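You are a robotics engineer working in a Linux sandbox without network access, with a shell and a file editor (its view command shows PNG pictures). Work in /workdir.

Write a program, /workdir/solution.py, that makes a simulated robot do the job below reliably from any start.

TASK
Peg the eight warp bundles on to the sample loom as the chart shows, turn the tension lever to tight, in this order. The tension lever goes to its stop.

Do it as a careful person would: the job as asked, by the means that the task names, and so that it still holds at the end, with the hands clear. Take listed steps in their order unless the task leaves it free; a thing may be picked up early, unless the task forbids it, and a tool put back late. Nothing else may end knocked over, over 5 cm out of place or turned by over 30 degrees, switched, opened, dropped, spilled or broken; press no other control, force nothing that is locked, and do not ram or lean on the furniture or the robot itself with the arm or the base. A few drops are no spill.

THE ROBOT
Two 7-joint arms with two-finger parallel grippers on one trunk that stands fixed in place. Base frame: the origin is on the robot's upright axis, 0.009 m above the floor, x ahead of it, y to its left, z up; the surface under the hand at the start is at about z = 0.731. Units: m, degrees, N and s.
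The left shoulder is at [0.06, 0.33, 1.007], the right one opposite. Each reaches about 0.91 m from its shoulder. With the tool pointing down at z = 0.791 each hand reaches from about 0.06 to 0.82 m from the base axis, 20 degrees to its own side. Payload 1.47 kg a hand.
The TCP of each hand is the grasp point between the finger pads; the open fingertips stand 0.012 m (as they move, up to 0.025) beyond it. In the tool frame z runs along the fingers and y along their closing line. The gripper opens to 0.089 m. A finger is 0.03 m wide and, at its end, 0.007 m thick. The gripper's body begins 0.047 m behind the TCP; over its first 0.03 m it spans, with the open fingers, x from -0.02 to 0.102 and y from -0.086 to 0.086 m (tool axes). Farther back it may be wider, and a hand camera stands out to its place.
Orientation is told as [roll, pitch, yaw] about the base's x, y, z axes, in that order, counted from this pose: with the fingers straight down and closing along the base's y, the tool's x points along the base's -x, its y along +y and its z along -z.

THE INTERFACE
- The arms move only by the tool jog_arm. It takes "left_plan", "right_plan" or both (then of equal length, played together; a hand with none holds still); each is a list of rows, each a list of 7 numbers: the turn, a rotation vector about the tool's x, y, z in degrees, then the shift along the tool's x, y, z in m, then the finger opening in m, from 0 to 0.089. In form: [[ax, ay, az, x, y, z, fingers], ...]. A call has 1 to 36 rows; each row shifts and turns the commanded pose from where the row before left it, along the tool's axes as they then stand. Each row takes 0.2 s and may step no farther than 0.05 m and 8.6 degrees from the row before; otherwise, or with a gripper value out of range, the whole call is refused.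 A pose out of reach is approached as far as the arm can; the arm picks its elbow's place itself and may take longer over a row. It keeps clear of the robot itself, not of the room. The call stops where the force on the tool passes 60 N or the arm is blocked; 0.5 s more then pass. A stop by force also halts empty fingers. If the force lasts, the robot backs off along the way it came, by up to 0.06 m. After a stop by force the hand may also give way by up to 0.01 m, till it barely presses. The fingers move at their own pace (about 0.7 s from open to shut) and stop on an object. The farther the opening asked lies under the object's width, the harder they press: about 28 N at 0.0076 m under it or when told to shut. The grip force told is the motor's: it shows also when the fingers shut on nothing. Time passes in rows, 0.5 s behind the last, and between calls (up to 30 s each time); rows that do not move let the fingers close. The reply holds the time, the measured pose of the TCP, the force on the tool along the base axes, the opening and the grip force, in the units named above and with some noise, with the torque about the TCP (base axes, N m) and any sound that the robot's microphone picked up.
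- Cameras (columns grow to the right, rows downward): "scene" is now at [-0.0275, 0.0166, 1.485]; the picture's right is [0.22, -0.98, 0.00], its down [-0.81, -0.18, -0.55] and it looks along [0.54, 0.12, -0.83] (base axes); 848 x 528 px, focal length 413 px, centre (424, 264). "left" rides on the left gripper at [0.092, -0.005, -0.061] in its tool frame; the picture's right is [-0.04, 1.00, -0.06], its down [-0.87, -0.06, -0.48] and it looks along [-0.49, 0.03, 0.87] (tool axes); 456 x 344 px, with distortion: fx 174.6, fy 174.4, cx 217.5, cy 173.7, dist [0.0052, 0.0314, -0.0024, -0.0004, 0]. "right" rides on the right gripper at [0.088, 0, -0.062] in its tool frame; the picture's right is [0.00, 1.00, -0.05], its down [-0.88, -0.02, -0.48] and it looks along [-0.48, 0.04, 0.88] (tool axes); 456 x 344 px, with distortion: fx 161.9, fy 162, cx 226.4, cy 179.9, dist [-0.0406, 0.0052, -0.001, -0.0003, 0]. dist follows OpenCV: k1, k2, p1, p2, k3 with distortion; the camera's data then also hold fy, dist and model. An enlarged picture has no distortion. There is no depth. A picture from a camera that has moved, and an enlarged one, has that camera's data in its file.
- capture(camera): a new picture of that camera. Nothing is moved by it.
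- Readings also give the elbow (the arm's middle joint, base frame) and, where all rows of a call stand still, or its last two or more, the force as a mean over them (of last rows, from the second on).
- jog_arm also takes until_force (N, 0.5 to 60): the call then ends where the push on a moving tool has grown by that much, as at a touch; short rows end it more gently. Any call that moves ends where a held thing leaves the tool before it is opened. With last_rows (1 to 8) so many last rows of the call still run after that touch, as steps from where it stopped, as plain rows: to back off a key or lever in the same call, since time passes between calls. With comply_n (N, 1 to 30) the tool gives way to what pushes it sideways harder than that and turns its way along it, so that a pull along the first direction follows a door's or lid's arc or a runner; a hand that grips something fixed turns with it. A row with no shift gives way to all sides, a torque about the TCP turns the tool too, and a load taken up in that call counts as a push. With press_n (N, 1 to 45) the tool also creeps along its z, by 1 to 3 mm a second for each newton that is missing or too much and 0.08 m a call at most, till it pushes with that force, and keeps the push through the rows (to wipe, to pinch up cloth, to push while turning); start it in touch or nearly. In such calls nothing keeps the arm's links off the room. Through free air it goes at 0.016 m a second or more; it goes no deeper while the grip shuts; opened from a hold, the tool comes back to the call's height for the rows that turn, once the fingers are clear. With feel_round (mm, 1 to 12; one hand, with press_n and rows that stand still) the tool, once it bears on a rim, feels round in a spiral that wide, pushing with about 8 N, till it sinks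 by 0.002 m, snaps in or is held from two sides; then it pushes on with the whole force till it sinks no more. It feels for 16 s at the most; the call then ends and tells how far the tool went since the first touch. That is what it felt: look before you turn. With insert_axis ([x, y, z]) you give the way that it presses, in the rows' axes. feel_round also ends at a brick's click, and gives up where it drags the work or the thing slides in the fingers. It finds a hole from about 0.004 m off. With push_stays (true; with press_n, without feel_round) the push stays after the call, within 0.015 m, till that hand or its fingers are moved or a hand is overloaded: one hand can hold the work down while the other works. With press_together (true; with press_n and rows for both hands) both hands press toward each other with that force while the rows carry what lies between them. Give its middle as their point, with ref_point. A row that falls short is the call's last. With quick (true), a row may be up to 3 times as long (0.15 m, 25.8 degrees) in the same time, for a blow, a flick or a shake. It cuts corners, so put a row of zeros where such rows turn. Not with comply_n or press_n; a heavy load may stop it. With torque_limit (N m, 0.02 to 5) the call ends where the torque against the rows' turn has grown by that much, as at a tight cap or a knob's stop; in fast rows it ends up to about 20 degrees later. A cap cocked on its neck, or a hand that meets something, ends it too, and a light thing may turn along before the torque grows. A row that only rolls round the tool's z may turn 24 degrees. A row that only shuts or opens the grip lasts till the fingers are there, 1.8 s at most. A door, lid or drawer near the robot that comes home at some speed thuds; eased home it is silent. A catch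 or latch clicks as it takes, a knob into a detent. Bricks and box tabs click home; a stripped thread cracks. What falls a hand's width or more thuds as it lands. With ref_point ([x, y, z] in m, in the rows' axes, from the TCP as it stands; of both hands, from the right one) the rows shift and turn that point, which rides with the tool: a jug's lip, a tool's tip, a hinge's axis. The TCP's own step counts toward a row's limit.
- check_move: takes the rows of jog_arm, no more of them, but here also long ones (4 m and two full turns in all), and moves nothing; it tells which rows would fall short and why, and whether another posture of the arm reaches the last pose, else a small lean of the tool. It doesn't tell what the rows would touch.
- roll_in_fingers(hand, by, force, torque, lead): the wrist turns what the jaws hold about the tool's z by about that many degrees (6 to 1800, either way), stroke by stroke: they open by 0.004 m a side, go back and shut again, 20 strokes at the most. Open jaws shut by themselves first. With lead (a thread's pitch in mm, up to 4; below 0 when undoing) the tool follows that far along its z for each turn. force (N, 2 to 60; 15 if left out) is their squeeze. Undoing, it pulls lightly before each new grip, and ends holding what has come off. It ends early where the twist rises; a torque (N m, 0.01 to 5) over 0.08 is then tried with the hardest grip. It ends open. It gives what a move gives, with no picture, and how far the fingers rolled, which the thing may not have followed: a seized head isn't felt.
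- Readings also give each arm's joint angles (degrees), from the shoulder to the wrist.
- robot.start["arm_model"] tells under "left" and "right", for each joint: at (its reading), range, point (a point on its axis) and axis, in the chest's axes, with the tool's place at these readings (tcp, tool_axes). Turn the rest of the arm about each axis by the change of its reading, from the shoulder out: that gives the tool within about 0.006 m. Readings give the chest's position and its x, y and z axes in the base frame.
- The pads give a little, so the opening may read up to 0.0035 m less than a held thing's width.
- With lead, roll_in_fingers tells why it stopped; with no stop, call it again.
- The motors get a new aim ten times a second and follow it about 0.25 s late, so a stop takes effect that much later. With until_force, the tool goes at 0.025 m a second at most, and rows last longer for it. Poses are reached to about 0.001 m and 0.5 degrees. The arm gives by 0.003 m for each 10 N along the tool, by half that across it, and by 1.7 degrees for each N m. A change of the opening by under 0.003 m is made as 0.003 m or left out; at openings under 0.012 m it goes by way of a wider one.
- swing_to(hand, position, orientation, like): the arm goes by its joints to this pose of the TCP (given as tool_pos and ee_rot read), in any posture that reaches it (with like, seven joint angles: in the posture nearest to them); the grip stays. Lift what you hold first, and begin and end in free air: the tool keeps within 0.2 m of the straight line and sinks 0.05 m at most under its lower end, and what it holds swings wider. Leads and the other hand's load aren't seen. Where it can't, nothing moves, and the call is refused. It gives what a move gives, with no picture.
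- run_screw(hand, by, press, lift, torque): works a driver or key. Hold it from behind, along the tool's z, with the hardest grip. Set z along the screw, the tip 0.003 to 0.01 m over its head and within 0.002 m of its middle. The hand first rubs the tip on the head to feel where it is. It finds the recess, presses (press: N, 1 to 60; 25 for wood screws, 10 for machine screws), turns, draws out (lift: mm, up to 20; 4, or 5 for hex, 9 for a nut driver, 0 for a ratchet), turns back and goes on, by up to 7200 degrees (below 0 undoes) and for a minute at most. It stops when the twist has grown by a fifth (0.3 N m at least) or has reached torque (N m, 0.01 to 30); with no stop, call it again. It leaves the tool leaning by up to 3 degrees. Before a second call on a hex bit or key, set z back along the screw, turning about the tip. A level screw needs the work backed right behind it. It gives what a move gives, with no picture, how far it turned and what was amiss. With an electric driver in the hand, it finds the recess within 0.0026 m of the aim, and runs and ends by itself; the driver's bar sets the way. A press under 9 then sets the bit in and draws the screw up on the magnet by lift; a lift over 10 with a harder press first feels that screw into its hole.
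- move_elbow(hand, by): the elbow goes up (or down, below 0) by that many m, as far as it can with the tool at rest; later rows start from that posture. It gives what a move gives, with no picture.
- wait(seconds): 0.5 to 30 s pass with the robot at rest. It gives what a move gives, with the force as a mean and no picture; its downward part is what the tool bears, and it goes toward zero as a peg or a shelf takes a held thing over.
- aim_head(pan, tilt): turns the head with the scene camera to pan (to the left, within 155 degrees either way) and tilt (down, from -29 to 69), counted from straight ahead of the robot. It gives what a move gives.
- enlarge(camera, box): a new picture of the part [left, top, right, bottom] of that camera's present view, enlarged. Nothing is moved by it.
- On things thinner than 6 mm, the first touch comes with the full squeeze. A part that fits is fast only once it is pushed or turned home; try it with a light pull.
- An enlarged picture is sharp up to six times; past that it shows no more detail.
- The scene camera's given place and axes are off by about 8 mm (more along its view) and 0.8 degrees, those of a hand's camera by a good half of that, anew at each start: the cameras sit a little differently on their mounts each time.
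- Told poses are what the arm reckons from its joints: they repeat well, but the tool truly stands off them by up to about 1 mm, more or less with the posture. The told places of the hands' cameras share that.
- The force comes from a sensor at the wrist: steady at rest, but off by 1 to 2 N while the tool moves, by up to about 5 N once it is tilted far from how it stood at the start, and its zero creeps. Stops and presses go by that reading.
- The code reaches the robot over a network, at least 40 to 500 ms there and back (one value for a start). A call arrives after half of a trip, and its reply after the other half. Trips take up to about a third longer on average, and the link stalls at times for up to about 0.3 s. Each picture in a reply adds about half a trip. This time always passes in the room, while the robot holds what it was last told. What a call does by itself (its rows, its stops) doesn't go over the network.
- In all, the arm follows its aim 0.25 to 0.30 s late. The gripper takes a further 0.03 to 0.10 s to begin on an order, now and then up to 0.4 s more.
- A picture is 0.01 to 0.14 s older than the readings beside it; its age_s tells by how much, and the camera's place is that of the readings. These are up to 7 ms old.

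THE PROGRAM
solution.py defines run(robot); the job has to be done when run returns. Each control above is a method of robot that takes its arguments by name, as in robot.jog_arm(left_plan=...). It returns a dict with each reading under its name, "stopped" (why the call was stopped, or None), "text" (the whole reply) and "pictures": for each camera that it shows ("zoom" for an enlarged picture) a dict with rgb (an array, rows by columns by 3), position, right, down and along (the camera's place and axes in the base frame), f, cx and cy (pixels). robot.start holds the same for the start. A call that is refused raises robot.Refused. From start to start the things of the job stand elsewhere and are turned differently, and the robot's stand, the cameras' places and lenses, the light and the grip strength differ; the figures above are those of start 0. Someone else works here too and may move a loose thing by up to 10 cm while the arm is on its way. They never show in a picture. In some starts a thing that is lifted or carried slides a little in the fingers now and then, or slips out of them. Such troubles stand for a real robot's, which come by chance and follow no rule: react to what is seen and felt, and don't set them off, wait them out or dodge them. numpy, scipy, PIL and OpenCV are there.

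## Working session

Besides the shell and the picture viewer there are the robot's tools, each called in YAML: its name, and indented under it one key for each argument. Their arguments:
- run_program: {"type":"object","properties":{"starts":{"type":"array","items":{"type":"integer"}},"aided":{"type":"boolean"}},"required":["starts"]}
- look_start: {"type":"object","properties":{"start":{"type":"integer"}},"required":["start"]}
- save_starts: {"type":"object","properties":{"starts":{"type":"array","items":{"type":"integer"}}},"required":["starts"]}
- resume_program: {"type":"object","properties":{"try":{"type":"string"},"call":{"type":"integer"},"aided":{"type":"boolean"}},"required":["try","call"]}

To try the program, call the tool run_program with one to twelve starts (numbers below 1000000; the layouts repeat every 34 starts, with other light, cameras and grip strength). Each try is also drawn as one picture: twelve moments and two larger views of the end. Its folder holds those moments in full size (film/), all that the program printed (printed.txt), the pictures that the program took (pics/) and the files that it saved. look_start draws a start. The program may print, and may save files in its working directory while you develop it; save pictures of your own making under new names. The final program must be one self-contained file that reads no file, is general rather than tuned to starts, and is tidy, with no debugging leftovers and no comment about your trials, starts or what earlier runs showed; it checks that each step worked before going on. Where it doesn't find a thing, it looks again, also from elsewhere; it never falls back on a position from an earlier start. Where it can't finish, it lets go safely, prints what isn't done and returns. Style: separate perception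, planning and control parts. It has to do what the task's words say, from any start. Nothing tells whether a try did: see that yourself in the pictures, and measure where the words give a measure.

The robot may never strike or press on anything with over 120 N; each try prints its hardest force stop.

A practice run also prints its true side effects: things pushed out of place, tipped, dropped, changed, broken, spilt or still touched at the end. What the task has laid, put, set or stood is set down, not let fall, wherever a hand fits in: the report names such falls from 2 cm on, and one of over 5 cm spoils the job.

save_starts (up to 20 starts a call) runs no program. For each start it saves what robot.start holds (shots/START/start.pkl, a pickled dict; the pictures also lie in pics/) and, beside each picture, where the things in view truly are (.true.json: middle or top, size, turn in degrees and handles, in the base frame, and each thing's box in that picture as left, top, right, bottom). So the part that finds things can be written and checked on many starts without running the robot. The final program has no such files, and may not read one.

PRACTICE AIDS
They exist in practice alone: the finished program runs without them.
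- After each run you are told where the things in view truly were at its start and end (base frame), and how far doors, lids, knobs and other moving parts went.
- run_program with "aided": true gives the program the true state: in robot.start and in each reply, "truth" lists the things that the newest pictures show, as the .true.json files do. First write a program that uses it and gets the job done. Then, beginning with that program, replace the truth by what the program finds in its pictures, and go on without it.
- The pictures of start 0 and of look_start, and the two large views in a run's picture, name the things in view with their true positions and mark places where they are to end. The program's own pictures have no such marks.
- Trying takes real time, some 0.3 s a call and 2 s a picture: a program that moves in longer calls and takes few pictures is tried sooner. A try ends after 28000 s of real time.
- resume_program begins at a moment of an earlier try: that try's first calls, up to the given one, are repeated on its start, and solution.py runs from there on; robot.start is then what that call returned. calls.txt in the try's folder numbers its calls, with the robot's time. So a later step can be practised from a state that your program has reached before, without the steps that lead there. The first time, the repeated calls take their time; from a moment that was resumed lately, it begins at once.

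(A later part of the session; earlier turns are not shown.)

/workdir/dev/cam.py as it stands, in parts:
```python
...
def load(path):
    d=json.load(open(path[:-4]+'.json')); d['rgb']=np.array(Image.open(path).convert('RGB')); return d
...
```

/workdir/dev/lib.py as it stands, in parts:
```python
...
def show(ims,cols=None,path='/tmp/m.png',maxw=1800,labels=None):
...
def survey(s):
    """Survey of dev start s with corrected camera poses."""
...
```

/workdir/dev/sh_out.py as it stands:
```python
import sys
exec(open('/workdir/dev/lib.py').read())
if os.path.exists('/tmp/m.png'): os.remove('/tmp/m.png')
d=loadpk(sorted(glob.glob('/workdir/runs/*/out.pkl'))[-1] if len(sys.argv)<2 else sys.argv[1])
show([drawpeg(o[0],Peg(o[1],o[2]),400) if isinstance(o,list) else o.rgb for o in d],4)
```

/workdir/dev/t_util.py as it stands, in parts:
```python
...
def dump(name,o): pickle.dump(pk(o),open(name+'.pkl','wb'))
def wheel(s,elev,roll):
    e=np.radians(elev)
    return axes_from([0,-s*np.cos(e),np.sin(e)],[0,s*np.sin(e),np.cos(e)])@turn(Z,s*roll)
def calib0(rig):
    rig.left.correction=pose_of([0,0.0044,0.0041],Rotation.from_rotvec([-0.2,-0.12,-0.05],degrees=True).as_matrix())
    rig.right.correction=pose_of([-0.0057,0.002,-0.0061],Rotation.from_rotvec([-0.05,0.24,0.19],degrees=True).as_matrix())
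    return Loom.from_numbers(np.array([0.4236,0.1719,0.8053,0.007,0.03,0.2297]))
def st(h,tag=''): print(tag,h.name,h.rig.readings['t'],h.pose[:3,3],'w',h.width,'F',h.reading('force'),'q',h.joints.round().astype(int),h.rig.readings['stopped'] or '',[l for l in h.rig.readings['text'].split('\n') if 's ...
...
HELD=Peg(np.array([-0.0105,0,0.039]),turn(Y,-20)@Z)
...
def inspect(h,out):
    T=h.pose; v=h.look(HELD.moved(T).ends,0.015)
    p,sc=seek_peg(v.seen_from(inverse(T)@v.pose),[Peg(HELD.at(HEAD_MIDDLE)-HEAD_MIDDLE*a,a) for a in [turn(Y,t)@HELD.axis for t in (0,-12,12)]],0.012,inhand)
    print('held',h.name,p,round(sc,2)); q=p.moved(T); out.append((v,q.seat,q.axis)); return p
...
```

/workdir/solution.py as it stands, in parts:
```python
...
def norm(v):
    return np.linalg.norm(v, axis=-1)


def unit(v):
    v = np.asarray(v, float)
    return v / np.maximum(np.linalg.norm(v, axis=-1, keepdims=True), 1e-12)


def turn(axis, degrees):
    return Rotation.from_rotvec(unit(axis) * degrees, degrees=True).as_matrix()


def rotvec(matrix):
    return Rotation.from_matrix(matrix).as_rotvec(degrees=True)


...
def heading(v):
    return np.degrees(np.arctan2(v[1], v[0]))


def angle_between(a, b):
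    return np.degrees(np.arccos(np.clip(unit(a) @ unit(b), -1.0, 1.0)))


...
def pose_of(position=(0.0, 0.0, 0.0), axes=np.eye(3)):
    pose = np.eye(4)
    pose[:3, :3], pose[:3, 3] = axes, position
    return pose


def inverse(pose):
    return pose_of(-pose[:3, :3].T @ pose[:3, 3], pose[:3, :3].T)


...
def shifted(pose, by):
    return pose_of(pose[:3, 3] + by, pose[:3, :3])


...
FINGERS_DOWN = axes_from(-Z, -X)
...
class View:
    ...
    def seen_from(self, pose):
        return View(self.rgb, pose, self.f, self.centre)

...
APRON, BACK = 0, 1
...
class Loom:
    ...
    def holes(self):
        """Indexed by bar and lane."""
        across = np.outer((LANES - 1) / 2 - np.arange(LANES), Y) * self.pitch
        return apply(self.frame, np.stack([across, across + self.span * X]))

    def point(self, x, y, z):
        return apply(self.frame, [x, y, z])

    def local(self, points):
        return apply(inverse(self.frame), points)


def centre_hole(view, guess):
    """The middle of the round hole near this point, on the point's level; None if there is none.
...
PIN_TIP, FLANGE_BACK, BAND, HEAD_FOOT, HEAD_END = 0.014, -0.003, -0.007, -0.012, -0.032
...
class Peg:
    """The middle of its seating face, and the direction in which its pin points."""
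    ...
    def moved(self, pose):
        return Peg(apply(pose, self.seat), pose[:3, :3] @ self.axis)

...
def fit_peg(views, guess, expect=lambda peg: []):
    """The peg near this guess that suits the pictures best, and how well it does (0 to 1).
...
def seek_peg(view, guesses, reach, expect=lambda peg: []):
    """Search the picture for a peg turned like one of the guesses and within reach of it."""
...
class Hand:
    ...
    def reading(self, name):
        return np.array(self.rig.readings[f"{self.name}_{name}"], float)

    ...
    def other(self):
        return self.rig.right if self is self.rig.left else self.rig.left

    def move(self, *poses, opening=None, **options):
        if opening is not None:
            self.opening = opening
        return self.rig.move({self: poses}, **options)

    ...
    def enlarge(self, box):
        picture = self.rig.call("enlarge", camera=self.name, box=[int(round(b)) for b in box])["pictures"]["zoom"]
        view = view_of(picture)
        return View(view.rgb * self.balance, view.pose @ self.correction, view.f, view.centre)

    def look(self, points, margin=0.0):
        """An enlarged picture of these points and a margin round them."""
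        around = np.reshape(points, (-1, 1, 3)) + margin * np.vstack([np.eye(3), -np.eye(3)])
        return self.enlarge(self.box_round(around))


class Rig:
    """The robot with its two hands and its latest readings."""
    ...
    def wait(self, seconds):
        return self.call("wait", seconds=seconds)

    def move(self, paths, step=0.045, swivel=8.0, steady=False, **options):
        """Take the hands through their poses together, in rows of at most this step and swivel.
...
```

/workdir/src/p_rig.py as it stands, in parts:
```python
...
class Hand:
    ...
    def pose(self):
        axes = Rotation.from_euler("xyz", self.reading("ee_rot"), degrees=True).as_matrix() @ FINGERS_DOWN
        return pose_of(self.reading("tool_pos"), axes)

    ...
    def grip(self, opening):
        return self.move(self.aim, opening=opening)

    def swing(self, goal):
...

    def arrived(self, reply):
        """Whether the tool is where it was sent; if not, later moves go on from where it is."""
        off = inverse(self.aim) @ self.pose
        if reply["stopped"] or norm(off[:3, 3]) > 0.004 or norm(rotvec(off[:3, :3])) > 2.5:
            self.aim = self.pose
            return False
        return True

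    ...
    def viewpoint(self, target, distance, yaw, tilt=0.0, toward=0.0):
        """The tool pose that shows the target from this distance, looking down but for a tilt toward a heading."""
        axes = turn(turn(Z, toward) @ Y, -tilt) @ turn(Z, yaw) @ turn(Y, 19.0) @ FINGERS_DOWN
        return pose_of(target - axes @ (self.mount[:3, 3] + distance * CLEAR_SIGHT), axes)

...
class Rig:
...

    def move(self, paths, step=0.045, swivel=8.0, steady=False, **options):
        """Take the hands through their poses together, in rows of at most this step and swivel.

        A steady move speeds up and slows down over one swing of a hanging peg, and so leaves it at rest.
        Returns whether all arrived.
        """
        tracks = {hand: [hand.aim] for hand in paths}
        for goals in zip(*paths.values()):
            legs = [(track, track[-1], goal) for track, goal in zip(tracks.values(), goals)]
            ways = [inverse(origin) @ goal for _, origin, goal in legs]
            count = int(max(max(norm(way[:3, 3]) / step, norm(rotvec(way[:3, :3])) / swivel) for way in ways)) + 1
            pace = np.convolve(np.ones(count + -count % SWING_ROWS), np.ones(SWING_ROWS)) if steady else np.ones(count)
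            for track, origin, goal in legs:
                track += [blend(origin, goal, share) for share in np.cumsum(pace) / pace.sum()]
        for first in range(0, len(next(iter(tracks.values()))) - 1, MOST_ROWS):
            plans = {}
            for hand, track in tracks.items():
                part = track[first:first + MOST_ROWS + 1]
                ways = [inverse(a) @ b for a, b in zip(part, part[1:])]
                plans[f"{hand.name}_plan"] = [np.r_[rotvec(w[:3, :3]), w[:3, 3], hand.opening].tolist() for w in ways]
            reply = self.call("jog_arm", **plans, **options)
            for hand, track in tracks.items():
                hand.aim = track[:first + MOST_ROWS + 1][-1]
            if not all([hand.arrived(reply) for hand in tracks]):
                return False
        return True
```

View /tmp/m.png

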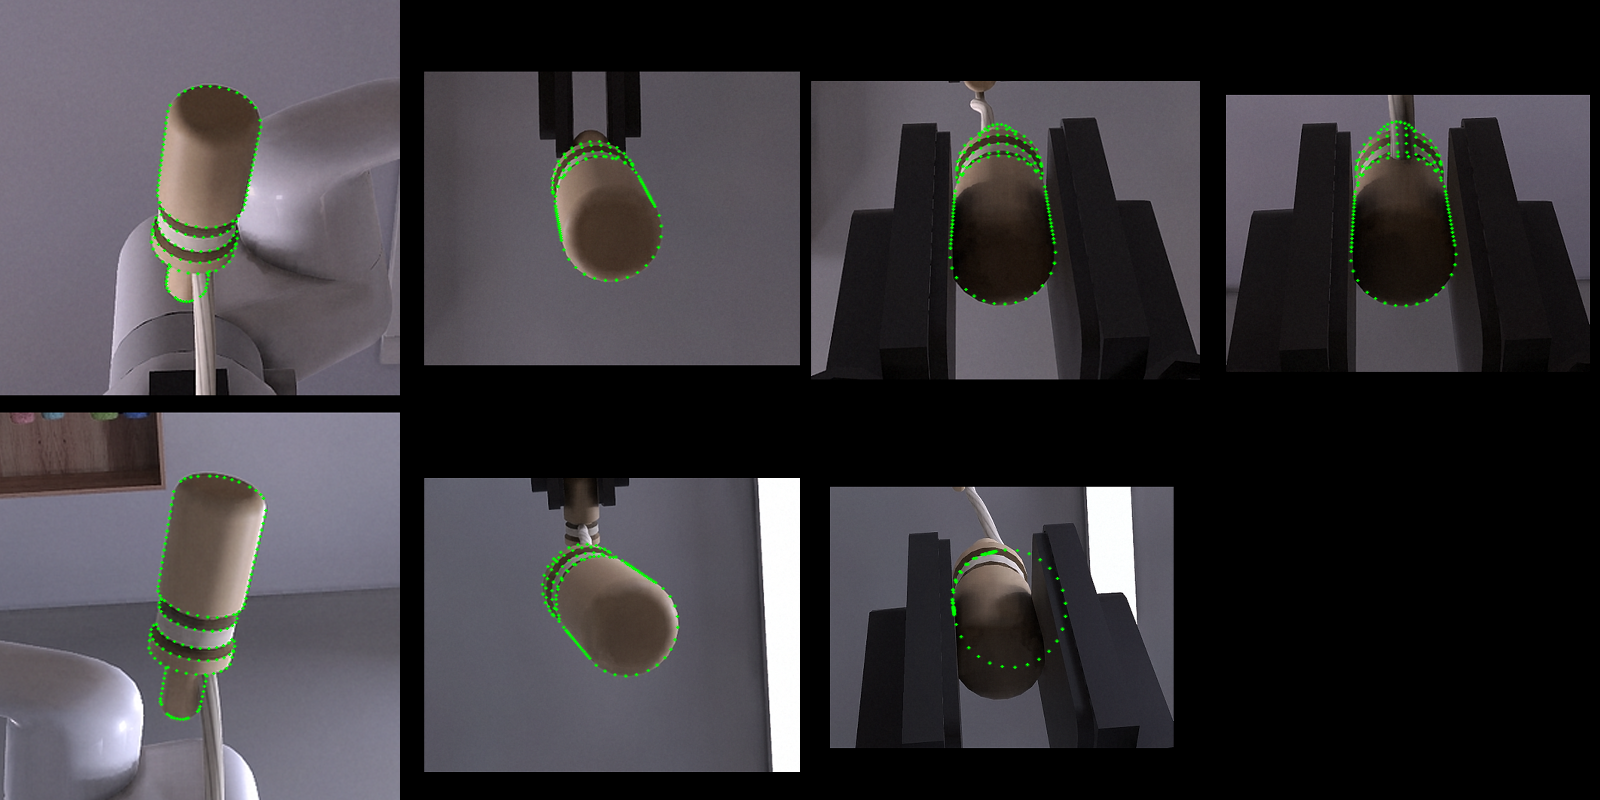

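```bash
cd /workdir && cat >> dev/t_util.py <<'EOF'
def resumed(robot,s,openings=(0,0)):
    class P:
        start=pickle.load(open(f'/workdir/shots/{s}/start.pkl','rb'))
        def __getattr__(self,n): return getattr(robot,n)
    rig=Rig(P()); rig.wait(0.5)
    for h,o in zip(rig.hands,openings): h.aim=h.pose; h.opening=h.width if o is None else o
    return rig
EOF
cat > dev/t_insp.py <<'EOF'
def run(robot):
    print(robot.start.keys())
    rig=resumed(robot,0); L,R=rig.hands; loom=calib0(rig); out=[]
    try:
        at=lambda p,ax: pose_of(np.array(p)-ax@HELD.at(BAND),ax)
        print(rig.move({L:[at([0.5,0.06,1.24],wheel(1,10,-150)),at([0.5,0.07,1.24],wheel(1,-10,-30)),at([0.5,0.045,1.22],wheel(1,-10,0))],
                        R:[at([0.5,-0.06,1.38],wheel(-1,0,-120)),at([0.5,-0.07,1.24],wheel(-1,-10,-20)),at([0.5,-0.045,1.22],wheel(-1,-10,0))]})); st(L); st(R)
        pegs={}
        for h in rig.hands:
            T=h.pose; inspect(h,out); v0=out[-1][0]
            v=h.other.look(HELD.moved(T).ends,0.015); loc=lambda v:v.seen_from(inverse(T)@v.pose)
            p,sc=seek_peg(loc(v),[HELD],0.012,inhand); print('other',p,sc); q=p.moved(T); out.append((v,q.seat,q.axis))
            p,sc=fit_peg([loc(v),loc(v0)],p,inhand); print('both',p,sc); q=p.moved(T); out.append((v,q.seat,q.axis)); out.append((v0,q.seat,q.axis))
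            pegs[h]=p
        def over(h,hole,dz):
            p=pegs[h]; ax=wheel(h.side,-70,0); a=ax@p.axis; ax=turn(np.cross(a,-Z),angle_between(a,-Z))@ax
            return pose_of(hole+dz*Z-ax@p.at(PIN_TIP),ax)
        H={L:loom.holes[APRON,7],R:loom.holes[BACK,7]}; mid=(H[L]+H[R])/2
        print(rig.move({h:[pose_of(over(h,mid+0.75*(H[h]-mid),0.3)[:3,3]+h.side*0.04*Y,wheel(h.side,-30,0)),over(h,mid+0.85*(H[h]-mid),0.15),over(h,mid+0.95*(H[h]-mid),0.08)] for h in rig.hands})); st(L); st(R)
        for f in (0.98,1.0,1.02,1.04,1.06):
            rig.move({h:[over(h,mid+f*(H[h]-mid),0.08)] for h in rig.hands}); rig.wait(0.5); print(f,L.reading('force'),R.reading('force'))
            if abs(L.reading('force')[0]-R.reading('force')[0])>6: break
        out+=[L.enlarge([0,0,456,344]),R.enlarge([0,0,456,344])]
    finally: dump('out',out)
EOF
cat src/[a-p]_*.py dev/t_util.py dev/t_insp.py > solution.py
```

```text
(no output)
```

resume_program:
  try: "013_start0"
  call: 31

```text
start 0: the program ran to its end; ended at 82 s after 19 calls; force stops 0; side effects: warp peg cream front is still touched; warp peg cream back is still touched; picture: runs/014_start0/film.png
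truly, at the start (base frame, m): warp bundle middle [0.52, 0.491, 0.74]; warp peg middle [0.56, 0.601, 0.744], turned 131.0 degrees; warp peg middle [0.48, 0.381, 0.738], turned -49.0 degrees; warp bundle middle [0.532, -0.129, 0.74]; warp peg middle [0.502, -0.217, 0.744], turned 134.0 degrees; warp peg middle [0.532, -0.016, 0.738], turned 153.0 degrees; warp bundle middle [0.59, 0.553, 0.743]; warp peg middle [0.479, 0.535, 0.744], turned -97.0 degrees; warp peg middle [0.701, 0.548, 0.738], turned -150.0 degrees; warp bundle middle [0.602, -0.172, 0.744]; warp peg middle [0.496, -0.147, 0.744], turned 155.0 degrees; warp peg middle [0.709, -0.178, 0.738], turned 165.0 degrees; warp bundle middle [0.548, 0.341, 0.733]; warp peg middle [0.435, 0.363, 0.738], turned 107.0 degrees; warp peg middle [0.669, 0.334, 0.738], turned -89.0 degrees; warp bundle middle [0.314, -0.078, 0.707]
truly, at the end (base frame, m): warp bundle middle [0.521, 0.488, 0.74]; warp peg middle [0.573, 0.584, 0.744], turned -52.0 degrees; warp peg middle [0.48, 0.381, 0.738], turned -49.0 degrees; warp bundle middle [0.532, -0.129, 0.74]; warp peg middle [0.502, -0.217, 0.744], turned 134.0 degrees; warp peg middle [0.532, -0.016, 0.738], turned 153.0 degrees; warp bundle middle [0.594, 0.556, 0.744]; warp peg middle [0.482, 0.537, 0.745], turned -105.0 degrees; warp peg middle [0.701, 0.548, 0.739], turned -150.0 degrees; warp bundle middle [0.602, -0.172, 0.744]; warp peg middle [0.496, -0.147, 0.744], turned 155.0 degrees; warp peg middle [0.709, -0.178, 0.738], turned 165.0 degrees; warp bundle middle [0.548, 0.341, 0.733]; warp peg middle [0.435, 0.363, 0.738], turned 107.0 degrees; warp peg middle [0.669, 0.334, 0.738], turned -89.0 degrees; warp bundle middle [0.314, -0.078, 0.707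]
dict_keys(['stopped', 'text', 't', 'left_tool_pos', 'left_ee_rot', 'left_force', 'left_torque', 'left_gripper_width', 'left_grip_force', 'left_joint angles', 'left_elbow', 'right_tool_pos', 'right_ee_rot', 'right_force', 'right_torque', 'right_gripper_width', 'right_grip_force', 'right_joint angles', 'right_elbow', 'chest position', 'chest axes', 'head pan, tilt', '4.69 times; it has an f, cx and cy of its own', 'pictures', 'arm_model'])
True
 left 64.5 [0.5005 0.0753 1.2331] w 0.0156 F [ 2.3 -3.8  2.5] q [  -9   -7   10  111   82   87 -104]  []
 right 64.5 [ 0.4995 -0.0748  1.2339] w 0.0161 F [ 0.   0.6 -0.5] q [  -3   -7    5  112   81   86 -104]  []
held left Peg(seat=array([-0.0161,  0.0003,  0.0444]), axis=array([-0.3187,  0.0029,  0.9478])) 0.74
other Peg(seat=array([-0.0102,  0.0007,  0.0386]), axis=array([-0.353 ,  0.0276,  0.9352])) 0.8077400849987543
both Peg(seat=array([-0.0106,  0.0007,  0.0382]), axis=array([-0.3534,  0.0248,  0.9352])) 0.671808734712468
held right Peg(seat=array([-0.01  , -0.0001,  0.041 ]), axis=array([-0.3182,  0.0162,  0.9479])) 0.8
other Peg(seat=array([-0.0118,  0.001 ,  0.0415]), axis=array([-0.3265,  0.0178,  0.945 ])) 0.7888896563478893
both Peg(seat=array([-0.0113,  0.001 ,  0.0419]), axis=array([-0.3235,  0.0273,  0.9458])) 0.6389767662179603
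True
 left 70.8 [0.4302 0.0711 0.9375] w 0.0156 F [ 0.7 -1.2  0.3] q [-10 -10  37 135  34  48 -85]  []
 right 70.8 [0.6477 0.0656 0.9415] w 0.0161 F [ 0.2  0.3 -0.5] q [ 28  46   2  58  17  69 -66]  []
0.98 [ 0.8 -1.3  0.6] [ 0.5  0.2 -0.2]
1.0 [ 0.8 -1.   0.4] [0.4 0.  0.1]
1.02 [ 0.5 -1.3  0.6] [ 0.2  0.  -0.3]
1.04 [ 0.4 -1.4  0.4] [ 0.1 -0.2  0.3]
1.06 [ 0.8 -1.5  0.3] [0.1 0.2 0.2]
```

```bash
cd /workdir
python dev/sh_out.py; cat runs/014_start0/calls.txt | tr '\n' ';' | tail -c 500
```

```text
2 47.2 s wait;23 48.3 s jog_arm;24 48.5 s enlarge;25 48.7 s enlarge;26 49.0 s enlarge;27 53.2 s jog_arm;28 53.4 s enlarge;29 55.1 s jog_arm;30 56.5 s jog_arm;31 56.8 s enlarge;32 58.2 s wait;33 64.5 s jog_arm;34 64.6 s enlarge;35 65.3 s enlarge;36 66.2 s enlarge;37 66.9 s enlarge;38 70.8 s jog_arm;39 71.8 s jog_arm;40 73.0 s wait;41 73.9 s jog_arm;42 75.0 s wait;43 76.0 s jog_arm;44 77.1 s wait;45 78.0 s jog_arm;46 79.2 s wait;47 80.1 s jog_arm;48 81.2 s wait;49 81.4 s enlarge;50 81.7 s enlarge;
```

View /tmp/m.png

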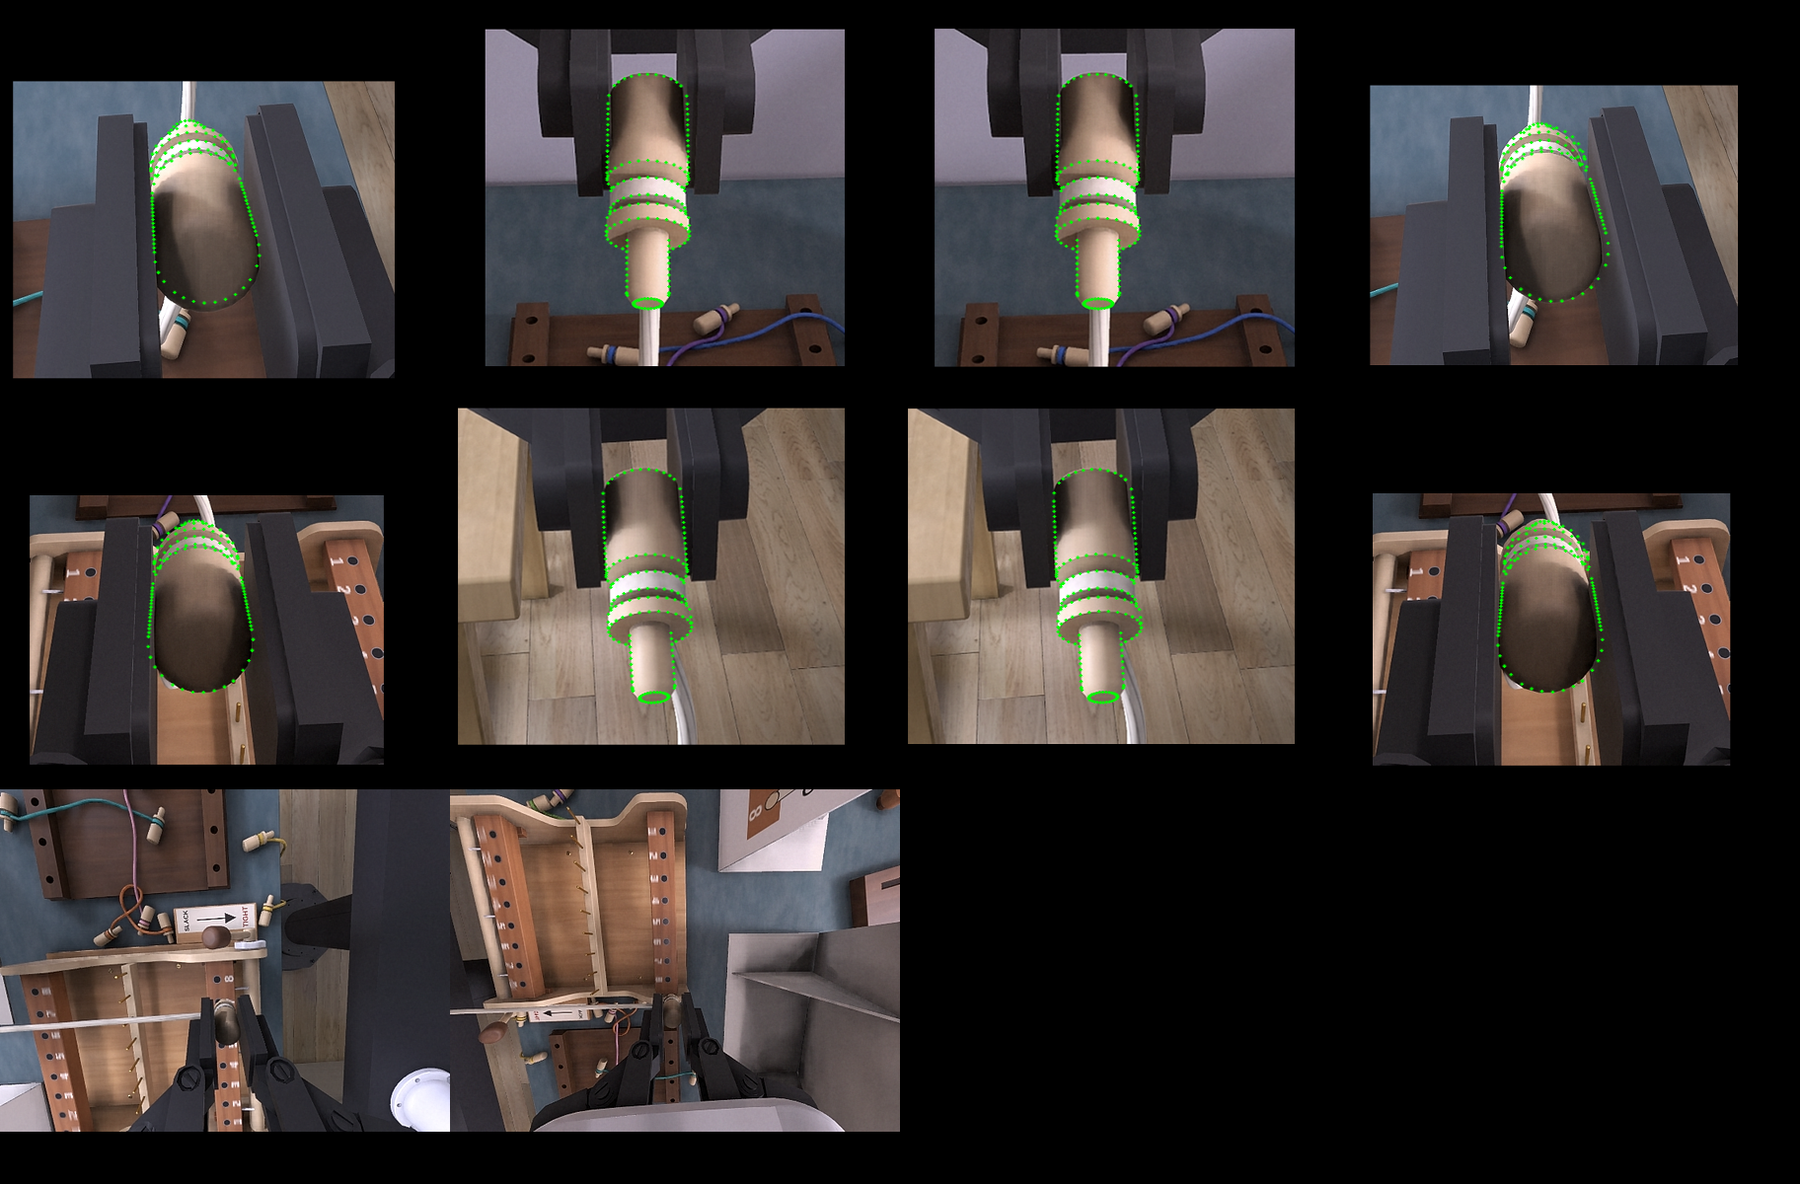

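```bash
cd /workdir && cat > dev/t_ins.py <<'EOF'
def run(robot):
    rig=resumed(robot,0); L,R=rig.hands; loom=calib0(rig); out=[]
    try:
        pegs={L:Peg(np.array([-0.0106,0.0003,0.0382]),unit([-0.3534,0.01,0.9352])),R:Peg(np.array([-0.0113,0.0003,0.0419]),unit([-0.3235,0.01,0.9458]))}
        def over(h,hole,dz):
            p=pegs[h]; ax=wheel(h.side,-70,0); a=ax@p.axis; ax=turn(np.cross(a,-Z),angle_between(a,-Z))@ax
            return pose_of(hole+dz*Z-ax@p.at(PIN_TIP),ax)
        H={L:loom.holes[APRON,7],R:loom.holes[BACK,7]}
        rig.move({h:[over(h,H[h],0.035)] for h in rig.hands})
        for h in rig.hands:
            v=h.look([H[h],*pegs[h].moved(h.pose).ends],0.012); c=centre_hole(v,H[h]); print(h.name,None if c is None else (c-H[h])*1000); q=pegs[h].moved(h.pose); out.append((v,q.seat,q.axis))
            if c is not None: H[h]=c
        rig.move({h:[over(h,H[h],0.003)] for h in rig.hands},step=0.015)
        def rep(h,t): print(t,h.name,rig.readings['t'],((pegs[h].moved(h.pose).at(PIN_TIP)-H[h])*1000).round(1),h.reading('force'),h.reading('torque'),h.width,rig.readings['stopped'],[l for l in rig.readings['text'].split('\n') if not l.startswith(('left_','right_','chest','head','t:'))])
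        for h in rig.hands:
            for dz in (-0.003,-0.007,-0.010,-0.012,-0.014,-0.016,-0.018,-0.021):
                ok=h.move(over(h,H[h],dz),step=0.002,until_force=30); rep(h,dz)
            h.move(over(h,H[h],-0.014)); rep(h,'back')
            h.move(over(h,H[h],-0.012)); rep(h,'pull')
            q=pegs[h].moved(h.pose); out.append((h.look(q.ends,0.012),q.seat,q.axis))
        for h in rig.hands: h.opening=0.028
        rig.move({h:[h.aim] for h in rig.hands})
        rig.move({h:[shifted(h.aim,0.06*Z)] for h in rig.hands},step=0.02)
        for h in rig.hands:
            g=Peg(H[h],-Z); v=h.look(g.ends,0.015); q,sc=fit_peg([v],g); print((q.seat-H[h])*1000,q.axis,sc); out.append((v,g.seat,g.axis))
        out+=[L.enlarge([0,0,456,344]),R.enlarge([0,0,456,344])]
    finally: dump('out',out)
EOF
cat src/[a-p]_*.py dev/t_util.py dev/t_ins.py > solution.py
```

```text
(no output)
```

resume_program:
  try: "014_start0"
  call: 42

```text
start 0: the program ran to its end; ended at 110 s after 33 calls; force stops 0; side effects: none; picture: runs/015_start0/film.png
truly, at the start (base frame, m): warp bundle middle [0.52, 0.491, 0.74]; warp peg middle [0.56, 0.601, 0.744], turned 131.0 degrees; warp peg middle [0.48, 0.381, 0.738], turned -49.0 degrees; warp bundle middle [0.532, -0.129, 0.74]; warp peg middle [0.502, -0.217, 0.744], turned 134.0 degrees; warp peg middle [0.532, -0.016, 0.738], turned 153.0 degrees; warp bundle middle [0.59, 0.553, 0.743]; warp peg middle [0.479, 0.535, 0.744], turned -97.0 degrees; warp peg middle [0.701, 0.548, 0.738], turned -150.0 degrees; warp bundle middle [0.602, -0.172, 0.744]; warp peg middle [0.496, -0.147, 0.744], turned 155.0 degrees; warp peg middle [0.709, -0.178, 0.738], turned 165.0 degrees; warp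 bundle middle [0.548, 0.341, 0.733]; warp peg middle [0.435, 0.363, 0.738], turned 107.0 degrees; warp peg middle [0.669, 0.334, 0.738], turned -89.0 degrees; warp bundle middle [0.314, -0.078, 0.707]
truly, at the end (base frame, m): warp bundle middle [0.521, 0.488, 0.74]; warp peg middle [0.573, 0.584, 0.744], turned -52.0 degrees; warp peg middle [0.48, 0.381, 0.738], turned -49.0 degrees; warp bundle middle [0.532, -0.129, 0.74]; warp peg middle [0.502, -0.217, 0.744], turned 134.0 degrees; warp peg middle [0.532, -0.016, 0.738], turned 153.0 degrees; warp bundle middle [0.594, 0.556, 0.744]; warp peg middle [0.482, 0.537, 0.745], turned -105.0 degrees; warp bundle middle [0.602, -0.172, 0.744]; warp peg middle [0.496, -0.147, 0.744], turned 155.0 degrees; warp peg middle [0.709, -0.178, 0.738], turned 165.0 degrees; warp bundle middle [0.548, 0.341, 0.733]; warp peg middle [0.435, 0.363, 0.738], turned 107.0 degrees; warp bundle middle [0.314, -0.078, 0.707]; warp peg middle [0.34, -0.021, 0.738], turned 163.0 degrees; warp peg middle [0.351, -0.123, 0.738], turned -70.0 degrees
 of: [90.0, -260.0]", 'heard: snap']
-0.016 left 86.6 [ -0.1  -0.6 -12.1] [-8.1 -1.7 21.1] [ 0.29  0.48 -0.04] 0.0156 None ["left joints allow a turn about the tool's z of: [90.0, -260.0]"]
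-0.018 left 87.8 [  0.1  -0.6 -12.1] [-10.   -0.6  25.6] [ 0.27  0.5  -0.04] 0.0156 None ["left joints allow a turn about the tool's z of: [90.0, -260.0]"]
-0.021 left 89.5 [ -0.2  -1.1 -17. ] [-13.6   0.1  34.9] [ 0.16  0.55 -0.06] 0.0156 None ["left joints allow a turn about the tool's z of: [90.0, -260.0]"]
back left 90.4 [ -0.5  -1.  -17.1] [-11.4  -3.2  27.6] [ 0.02  0.45 -0.08] 0.0156 None ["left joints allow a turn about the tool's z of: [90.0, -260.0]"]
pull left 91.3 [ -0.5  -1.  -17.1] [-9.4 -4.2 22.9] [ 0.21  0.46 -0.02] 0.0156 None ["left joints allow a turn about the tool's z of: [90.0, -260.0]"]
-0.003 right 93.8 [ 0.  -0.3 -2.5] [ 1.5 -0.2  0.8] [-0.05 -0.03  0.  ] 0.0156 None ["right joints allow a turn about the tool's z of: [260.0, -120.0]"]
-0.007 right 94.9 [ 0.6 -0.8 -4.4] [ 1.  -1.6  3.6] [-0.09  0.07  0.01] 0.0156 None ["right joints allow a turn about the tool's z of: [260.0, -120.0]"]
-0.01 right 96.0 [ 0.9 -0.2 -5.4] [-0.9 -3.   7. ] [-0.1   0.13  0.02] 0.0156 None ["right joints allow a turn about the tool's z of: [260.0, -120.0]"]
-0.012 right 97.5 [ 0.9 -0.3 -9. ] [ 0.1 -2.6  9.1] [-0.11  0.04  0.  ] 0.0156 None ["right joints allow a turn about the tool's z of: [260.0, -120.0]"]
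-0.014 right 98.4 [ 0.9 -0.3 -9.4] [-0.9 -3.2 11.2] [-0.14  0.11  0.01] 0.0156 None ["right joints allow a turn about the tool's z of: [260.0, -120.0]"]
-0.016 right 100.0 [  0.9   0.5 -11.1] [-2.3 -4.1 17.8] [-0.16  0.17  0.  ] 0.0156 None ["right joints allow a turn about the tool's z of: [260.0, -120.0]"]
-0.018 right 101.4 [  1.1   1.  -15.1] [-2.7 -3.7 19.4] [-0.09  0.11  0.02] 0.0156 None ["right joints allow a turn about the tool's z of: [260.0, -120.0]", 'heard: snap']
-0.021 right 102.5 [  1.1   1.1 -15.1] [-3.1 -4.1 23. ] [-0.07  0.17  0.03] 0.0156 None ["right joints allow a turn about the tool's z of: [260.0, -120.0]"]
back right 103.4 [  0.9   0.9 -15.2] [-2.1 -3.9 21.4] [0.04 0.11 0.  ] 0.0156 None ["right joints allow a turn about the tool's z of: [260.0, -120.0]"]
pull right 104.4 [  0.9   0.8 -15.2] [-1.  -3.3 19.4] [0.05 0.06 0.01] 0.0156 None ["right joints allow a turn about the tool's z of: [260.0, -120.0]"]
[-0.0822  0.0253 -0.2014] [ 0.0005 -0.0094 -1.    ] 0.7905164535053147
[0.2548 0.7212 0.2044] [-0.0076 -0.0352 -0.9994] 0.7814081629105083
```

```bash
cd /workdir && head -9 runs/015_start0/printed.txt | cut -c1-140; python dev/sh_out.py
```

```text
left [-0.173   0.0678  0.    ]
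right [-0.1015 -0.2838  0.    ]
-0.003 left 80.4 [-0.6  0.  -1.4] [-0.1 -2.3  3.3] [ 0.19  0.07 -0.01] 0.0156 None ["left joints allow a turn about the tool's z of: [80.0, 
-0.007 left 81.7 [-0.6 -0.5 -4.9] [-0.3 -2.4  4.3] [ 0.09  0.16 -0.04] 0.0156 None ["left joints allow a turn about the tool's z of: [90.0, 
-0.01 left 82.8 [-0.5 -0.5 -6.1] [-1.8 -1.7  8.1] [ 0.12  0.23 -0.04] 0.0156 None ["left joints allow a turn about the tool's z of: [90.0, -
-0.012 left 83.9 [-0.5 -0.4 -6.8] [-4.2 -1.1 12.1] [ 0.18  0.33 -0.05] 0.0156 None ["left joints allow a turn about the tool's z of: [90.0, 
-0.014 left 85.5 [ -0.2  -0.5 -12. ] [-6.8 -1.  16.8] [ 0.25  0.46 -0.04] 0.0156 None ["left joints allow a turn about the tool's z of: [90.
-0.016 left 86.6 [ -0.1  -0.6 -12.1] [-8.1 -1.7 21.1] [ 0.29  0.48 -0.04] 0.0156 None ["left joints allow a turn about the tool's z of: [90.
-0.018 left 87.8 [  0.1  -0.6 -12.1] [-10.   -0.6  25.6] [ 0.27  0.5  -0.04] 0.0156 None ["left joints allow a turn about the tool's z of: [
```

View /tmp/m.png

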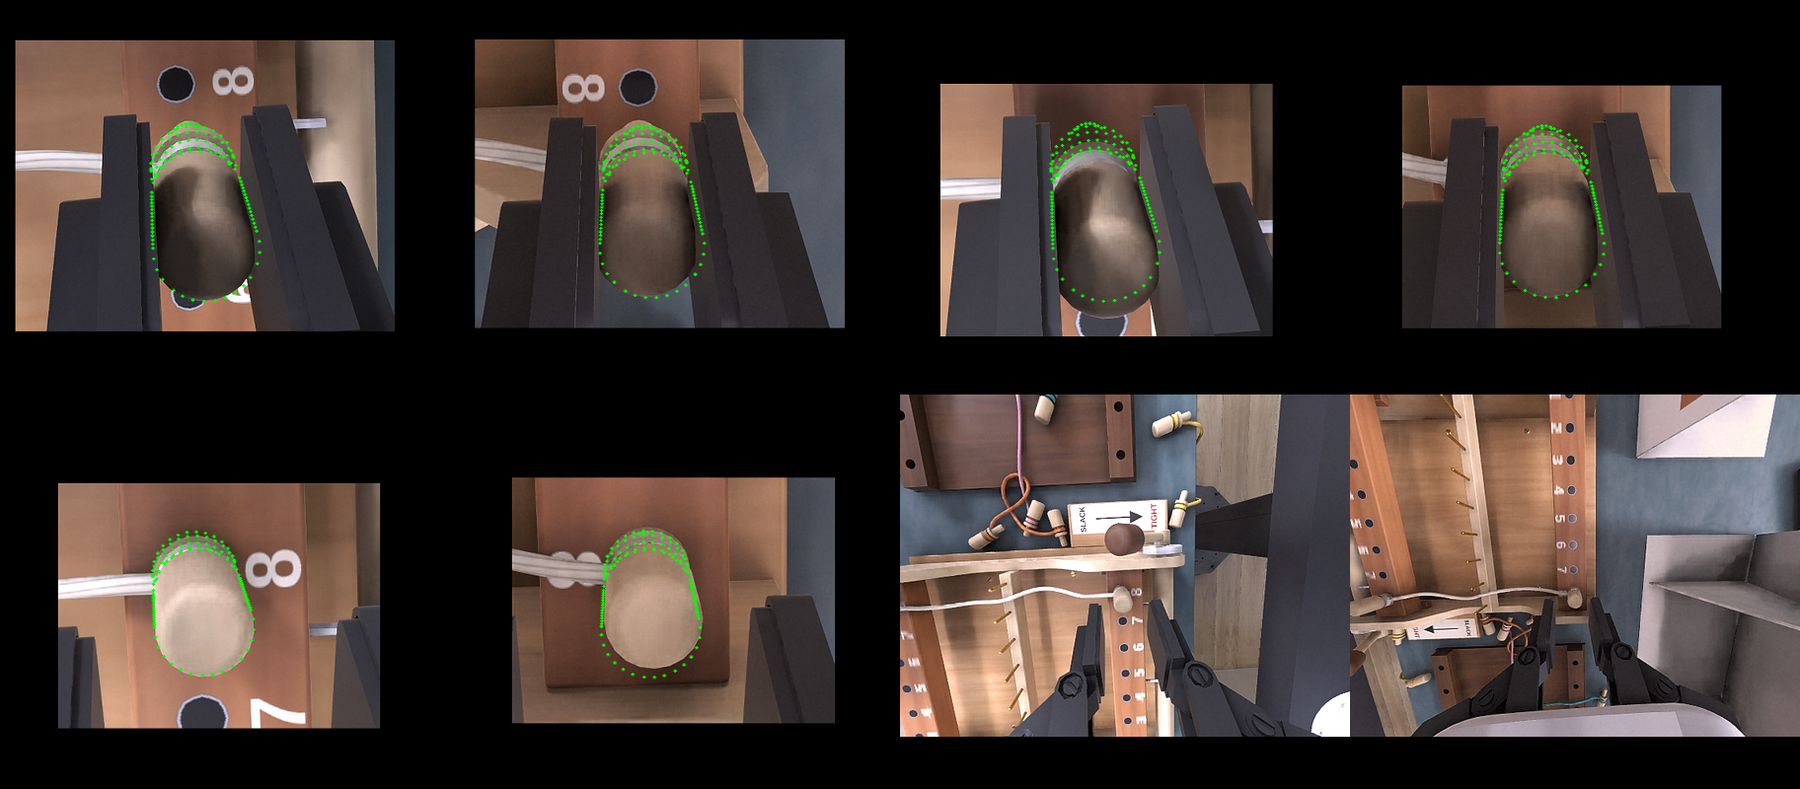

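```bash
cd /workdir
rm -f /tmp/m.png; python -c "
exec(open('dev/lib.py').read())
ims=[]
for s in (4,6,8,10):
    d=survey(s); ims+=[d['leverside',0].rgb]
for s in (0,1,2,3,4,5,9,11):
    d=survey(s); ims+=[d['lever','right'].rgb]
show(ims,4)
"
```

```text
(no output)
```

View /tmp/m.png

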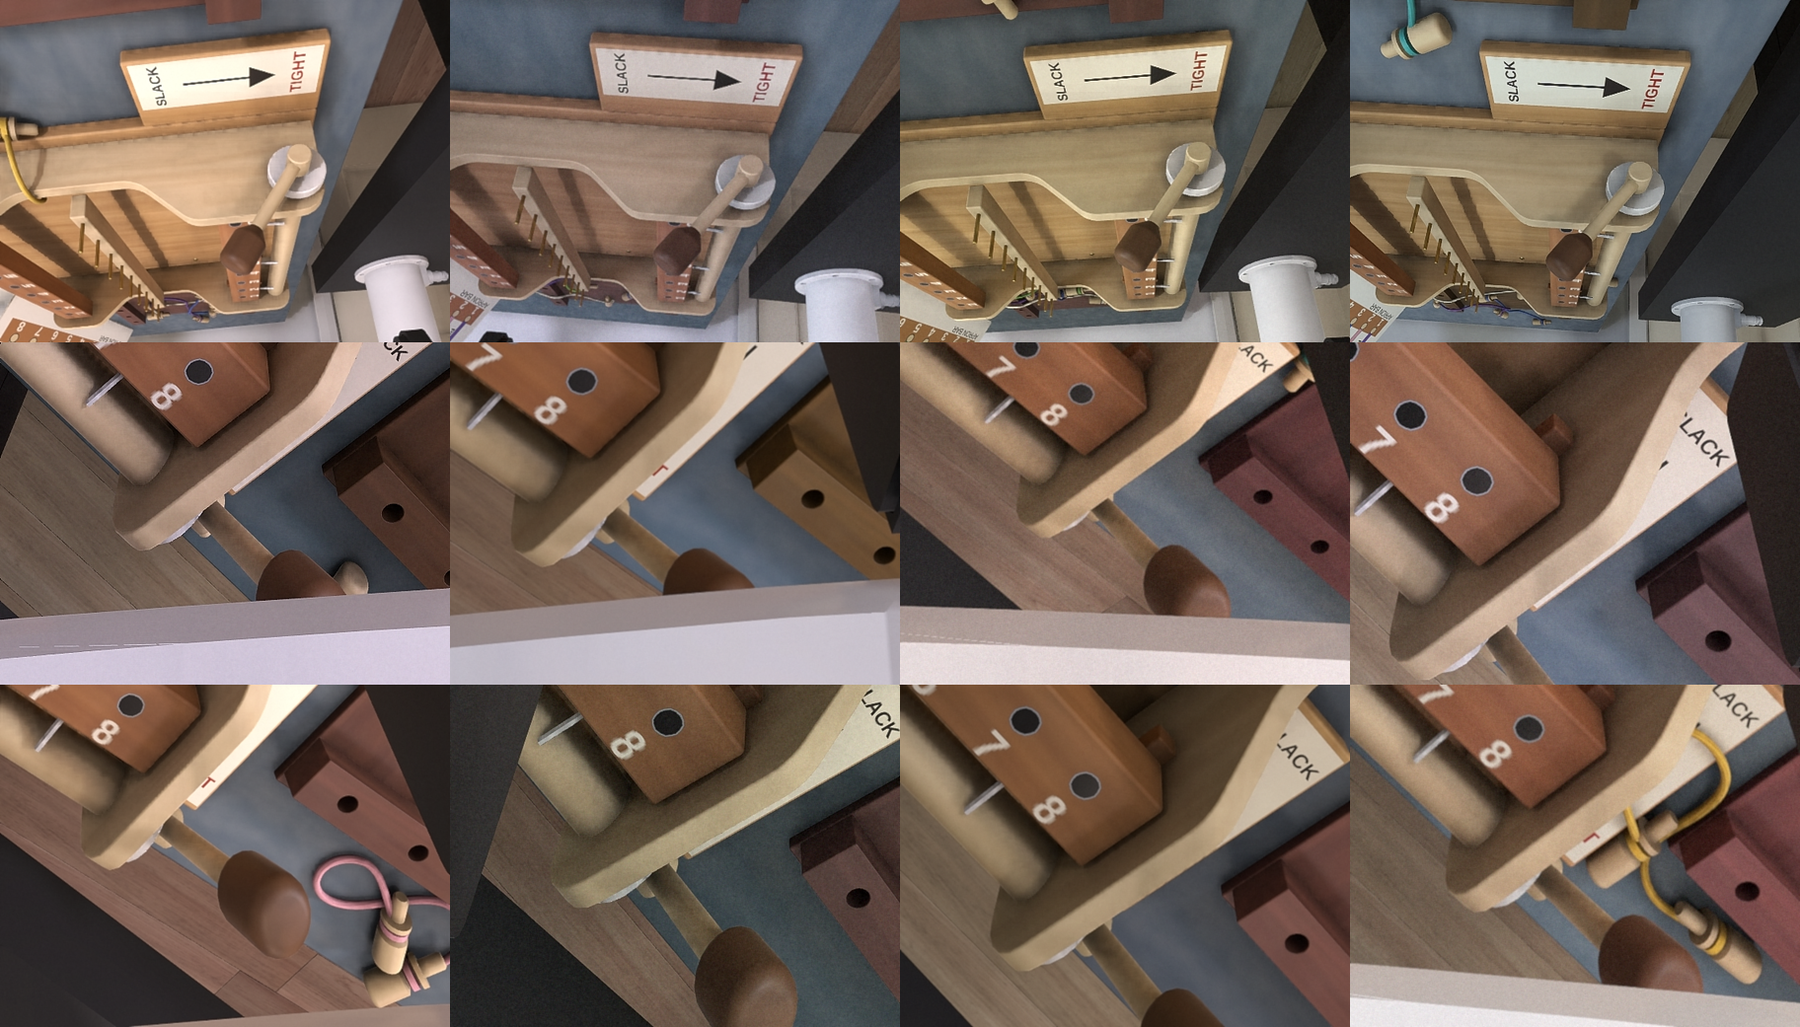

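```bash
cd /workdir && python - <<'EOF'
s=open('/workdir/src/p_rig.py').read()
s=s.replace('''    def arrived(self, reply):
        """Whether the tool is where it was sent; if not, later moves go on from where it is."""
        off = inverse(self.aim) @ self.pose
        if reply["stopped"] or norm(off[:3, 3]) > 0.004 or norm(rotvec(off[:3, :3])) > 2.5:
''','''    def arrived(self, reply, loaded=False):
        """Whether the tool is where it was sent; if not, later moves go on from where it is.

        Under load the arm gives, and stands off its aim without having failed.
        """
        off = inverse(self.aim) @ self.pose
        astray = norm(off[:3, 3]) > 0.006 or norm(rotvec(off[:3, :3])) > 3.0
        if reply["stopped"] or astray and not loaded:
''')
s=s.replace("steady=False, **options):","steady=False, loaded=False, **options):").replace("[hand.arrived(reply) for","[hand.arrived(reply, loaded) for")
open('/workdir/src/p_rig.py','w').write(s)
EOF
cat > dev/t_lever.py <<'EOF'
def run(robot):
    rig=resumed(robot,0,(None,None)); L,R=rig.hands; loom=calib0(rig); out=[]
    try:
        rig.move({h:[shifted(h.aim,0.1*Z)] for h in rig.hands})
        L.swing(pose_of([0.42,0.45,1.06],turn(Z,-60)@FINGERS_DOWN))
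        piv=np.array([-0.046,-0.157,-0.018])
        def at(a): return loom.frame@pose_of(piv,turn(Y,a))@pose_of(0.082*Z,FINGERS_DOWN)
        R.swing(at(35)@pose_of(-0.08*Z)); out.append(R.look(loom.point(-0.02,-0.15,0.02),0.07))
        R.move(at(35),opening=0.04,step=0.015); R.grip(0); st(R)
        f0=R.reading('force')
        for a in range(30,-90,-5):
            R.move(at(a),loaded=True); f=R.reading('force'); p=loom.local(R.pose[:3,3])-piv
            print(a,round(heading([p[2],p[0]]),1),round(norm(p)*1000,1),(f@R.pose[:3,:3]).round(1),rig.readings.get('heard'))
            if abs((f@R.pose[:3,:3])[0])>20: break
        R.move(R.pose,loaded=True); R.grip(0.04); R.move(R.aim@pose_of(-0.06*Z)); out.append(R.look(loom.point(-0.02,-0.15,0.02),0.09))
        t=loom.point(0,-0.12,0); R.swing(R.viewpoint(t,0.3,loom.yaw+90,30,loom.yaw+90)); out.append(R.look(t,0.15))
    finally: dump('out',out)
EOF
cat src/[a-p]_*.py dev/t_util.py dev/t_lever.py > solution.py; tail -1 runs/015_start0/calls.txt
```

```text
75 110.0 s enlarge
```

resume_program:
  try: "015_start0"
  call: 72

```text
start 0: the program ran to its end; ended at 146 s after 27 calls; force stops 0; side effects: none; picture: runs/016_start0/film.png
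truly, at the start (base frame, m): warp bundle middle [0.52, 0.491, 0.74]; warp peg middle [0.56, 0.601, 0.744], turned 131.0 degrees; warp peg middle [0.48, 0.381, 0.738], turned -49.0 degrees; warp bundle middle [0.532, -0.129, 0.74]; warp peg middle [0.502, -0.217, 0.744], turned 134.0 degrees; warp peg middle [0.532, -0.016, 0.738], turned 153.0 degrees; warp bundle middle [0.59, 0.553, 0.743]; warp peg middle [0.479, 0.535, 0.744], turned -97.0 degrees; warp peg middle [0.701, 0.548, 0.738], turned -150.0 degrees; warp bundle middle [0.602, -0.172, 0.744]; warp peg middle [0.496, -0.147, 0.744], turned 155.0 degrees; warp peg middle [0.709, -0.178, 0.738], turned 165.0 degrees; warp bundle middle [0.548, 0.341, 0.733]; warp peg middle [0.435, 0.363, 0.738], turned 107.0 degrees; warp peg middle [0.669, 0.334, 0.738], turned -89.0 degrees; warp bundle middle [0.314, -0.078, 0.707]
truly, at the end (base frame, m): warp bundle middle [0.521, 0.488, 0.74]; warp peg middle [0.573, 0.584, 0.744], turned -52.0 degrees; warp peg middle [0.48, 0.381, 0.738], turned -49.0 degrees; warp bundle middle [0.532, -0.129, 0.74]; warp peg middle [0.502, -0.217, 0.744], turned 134.0 degrees; warp peg middle [0.532, -0.016, 0.738], turned 153.0 degrees; warp bundle middle [0.594, 0.556, 0.744]; warp peg middle [0.482, 0.537, 0.745], turned -105.0 degrees; warp peg middle [0.701, 0.548, 0.739], turned -150.0 degrees; warp bundle middle [0.602, -0.172, 0.744]; warp peg middle [0.496, -0.147, 0.744], turned 155.0 degrees; warp peg middle [0.709, -0.178, 0.738], turned 165.0 degrees; warp bundle middle [0.548, 0.341, 0.733]; warp peg middle [0.435, 0.363, 0.738], turned 107.0 degrees; warp bundle middle [0.314, -0.078, 0.707]; warp peg middle [0.34, -0.021, 0.738], turned 163.0 degrees
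 right 123.8 [0.4262 0.0136 0.8547] w 0.0216 F [-0.6 -2.4  0.5] q [  31   37    5   85   16   88 -150]  []
30 31.6 82.7 [-3.4 -1.1  0.5] None
25 27.2 82.8 [-5.6  0.2  0.4] None
20 21.8 82.7 [-5.6 -0.7  0.6] None
15 17.4 82.9 [-5.2  0.1  0.5] None
10 12.4 83.1 [-5.7 -0.9  0.2] None
5 7.2 83.1 [-5.1 -0.8  0.9] None
0 2.4 83.0 [-5.9 -0.7  0.7] None
-5 -2.2 83.1 [-5.  -2.5 -0.9] None
-10 -7.1 83.0 [-5.  -2.6 -0.5] None
-15 -12.0 83.0 [-5.1 -2.9 -0.9] None
-20 -17.3 82.8 [-4.9 -2.8 -0.3] None
-25 -22.4 82.5 [-4.4 -4.6 -1.1] None
-30 -24.0 82.6 [-12.   -3.3  -0. ] None
-35 -24.9 82.6 [-20.2  -4.7   2.5] None
```

```bash
cd /workdir
python dev/sh_out.py; ls runs/016_start0
```

```text
calls.txt
film
film.png
out.pkl
pics
printed.txt
solution.py
```

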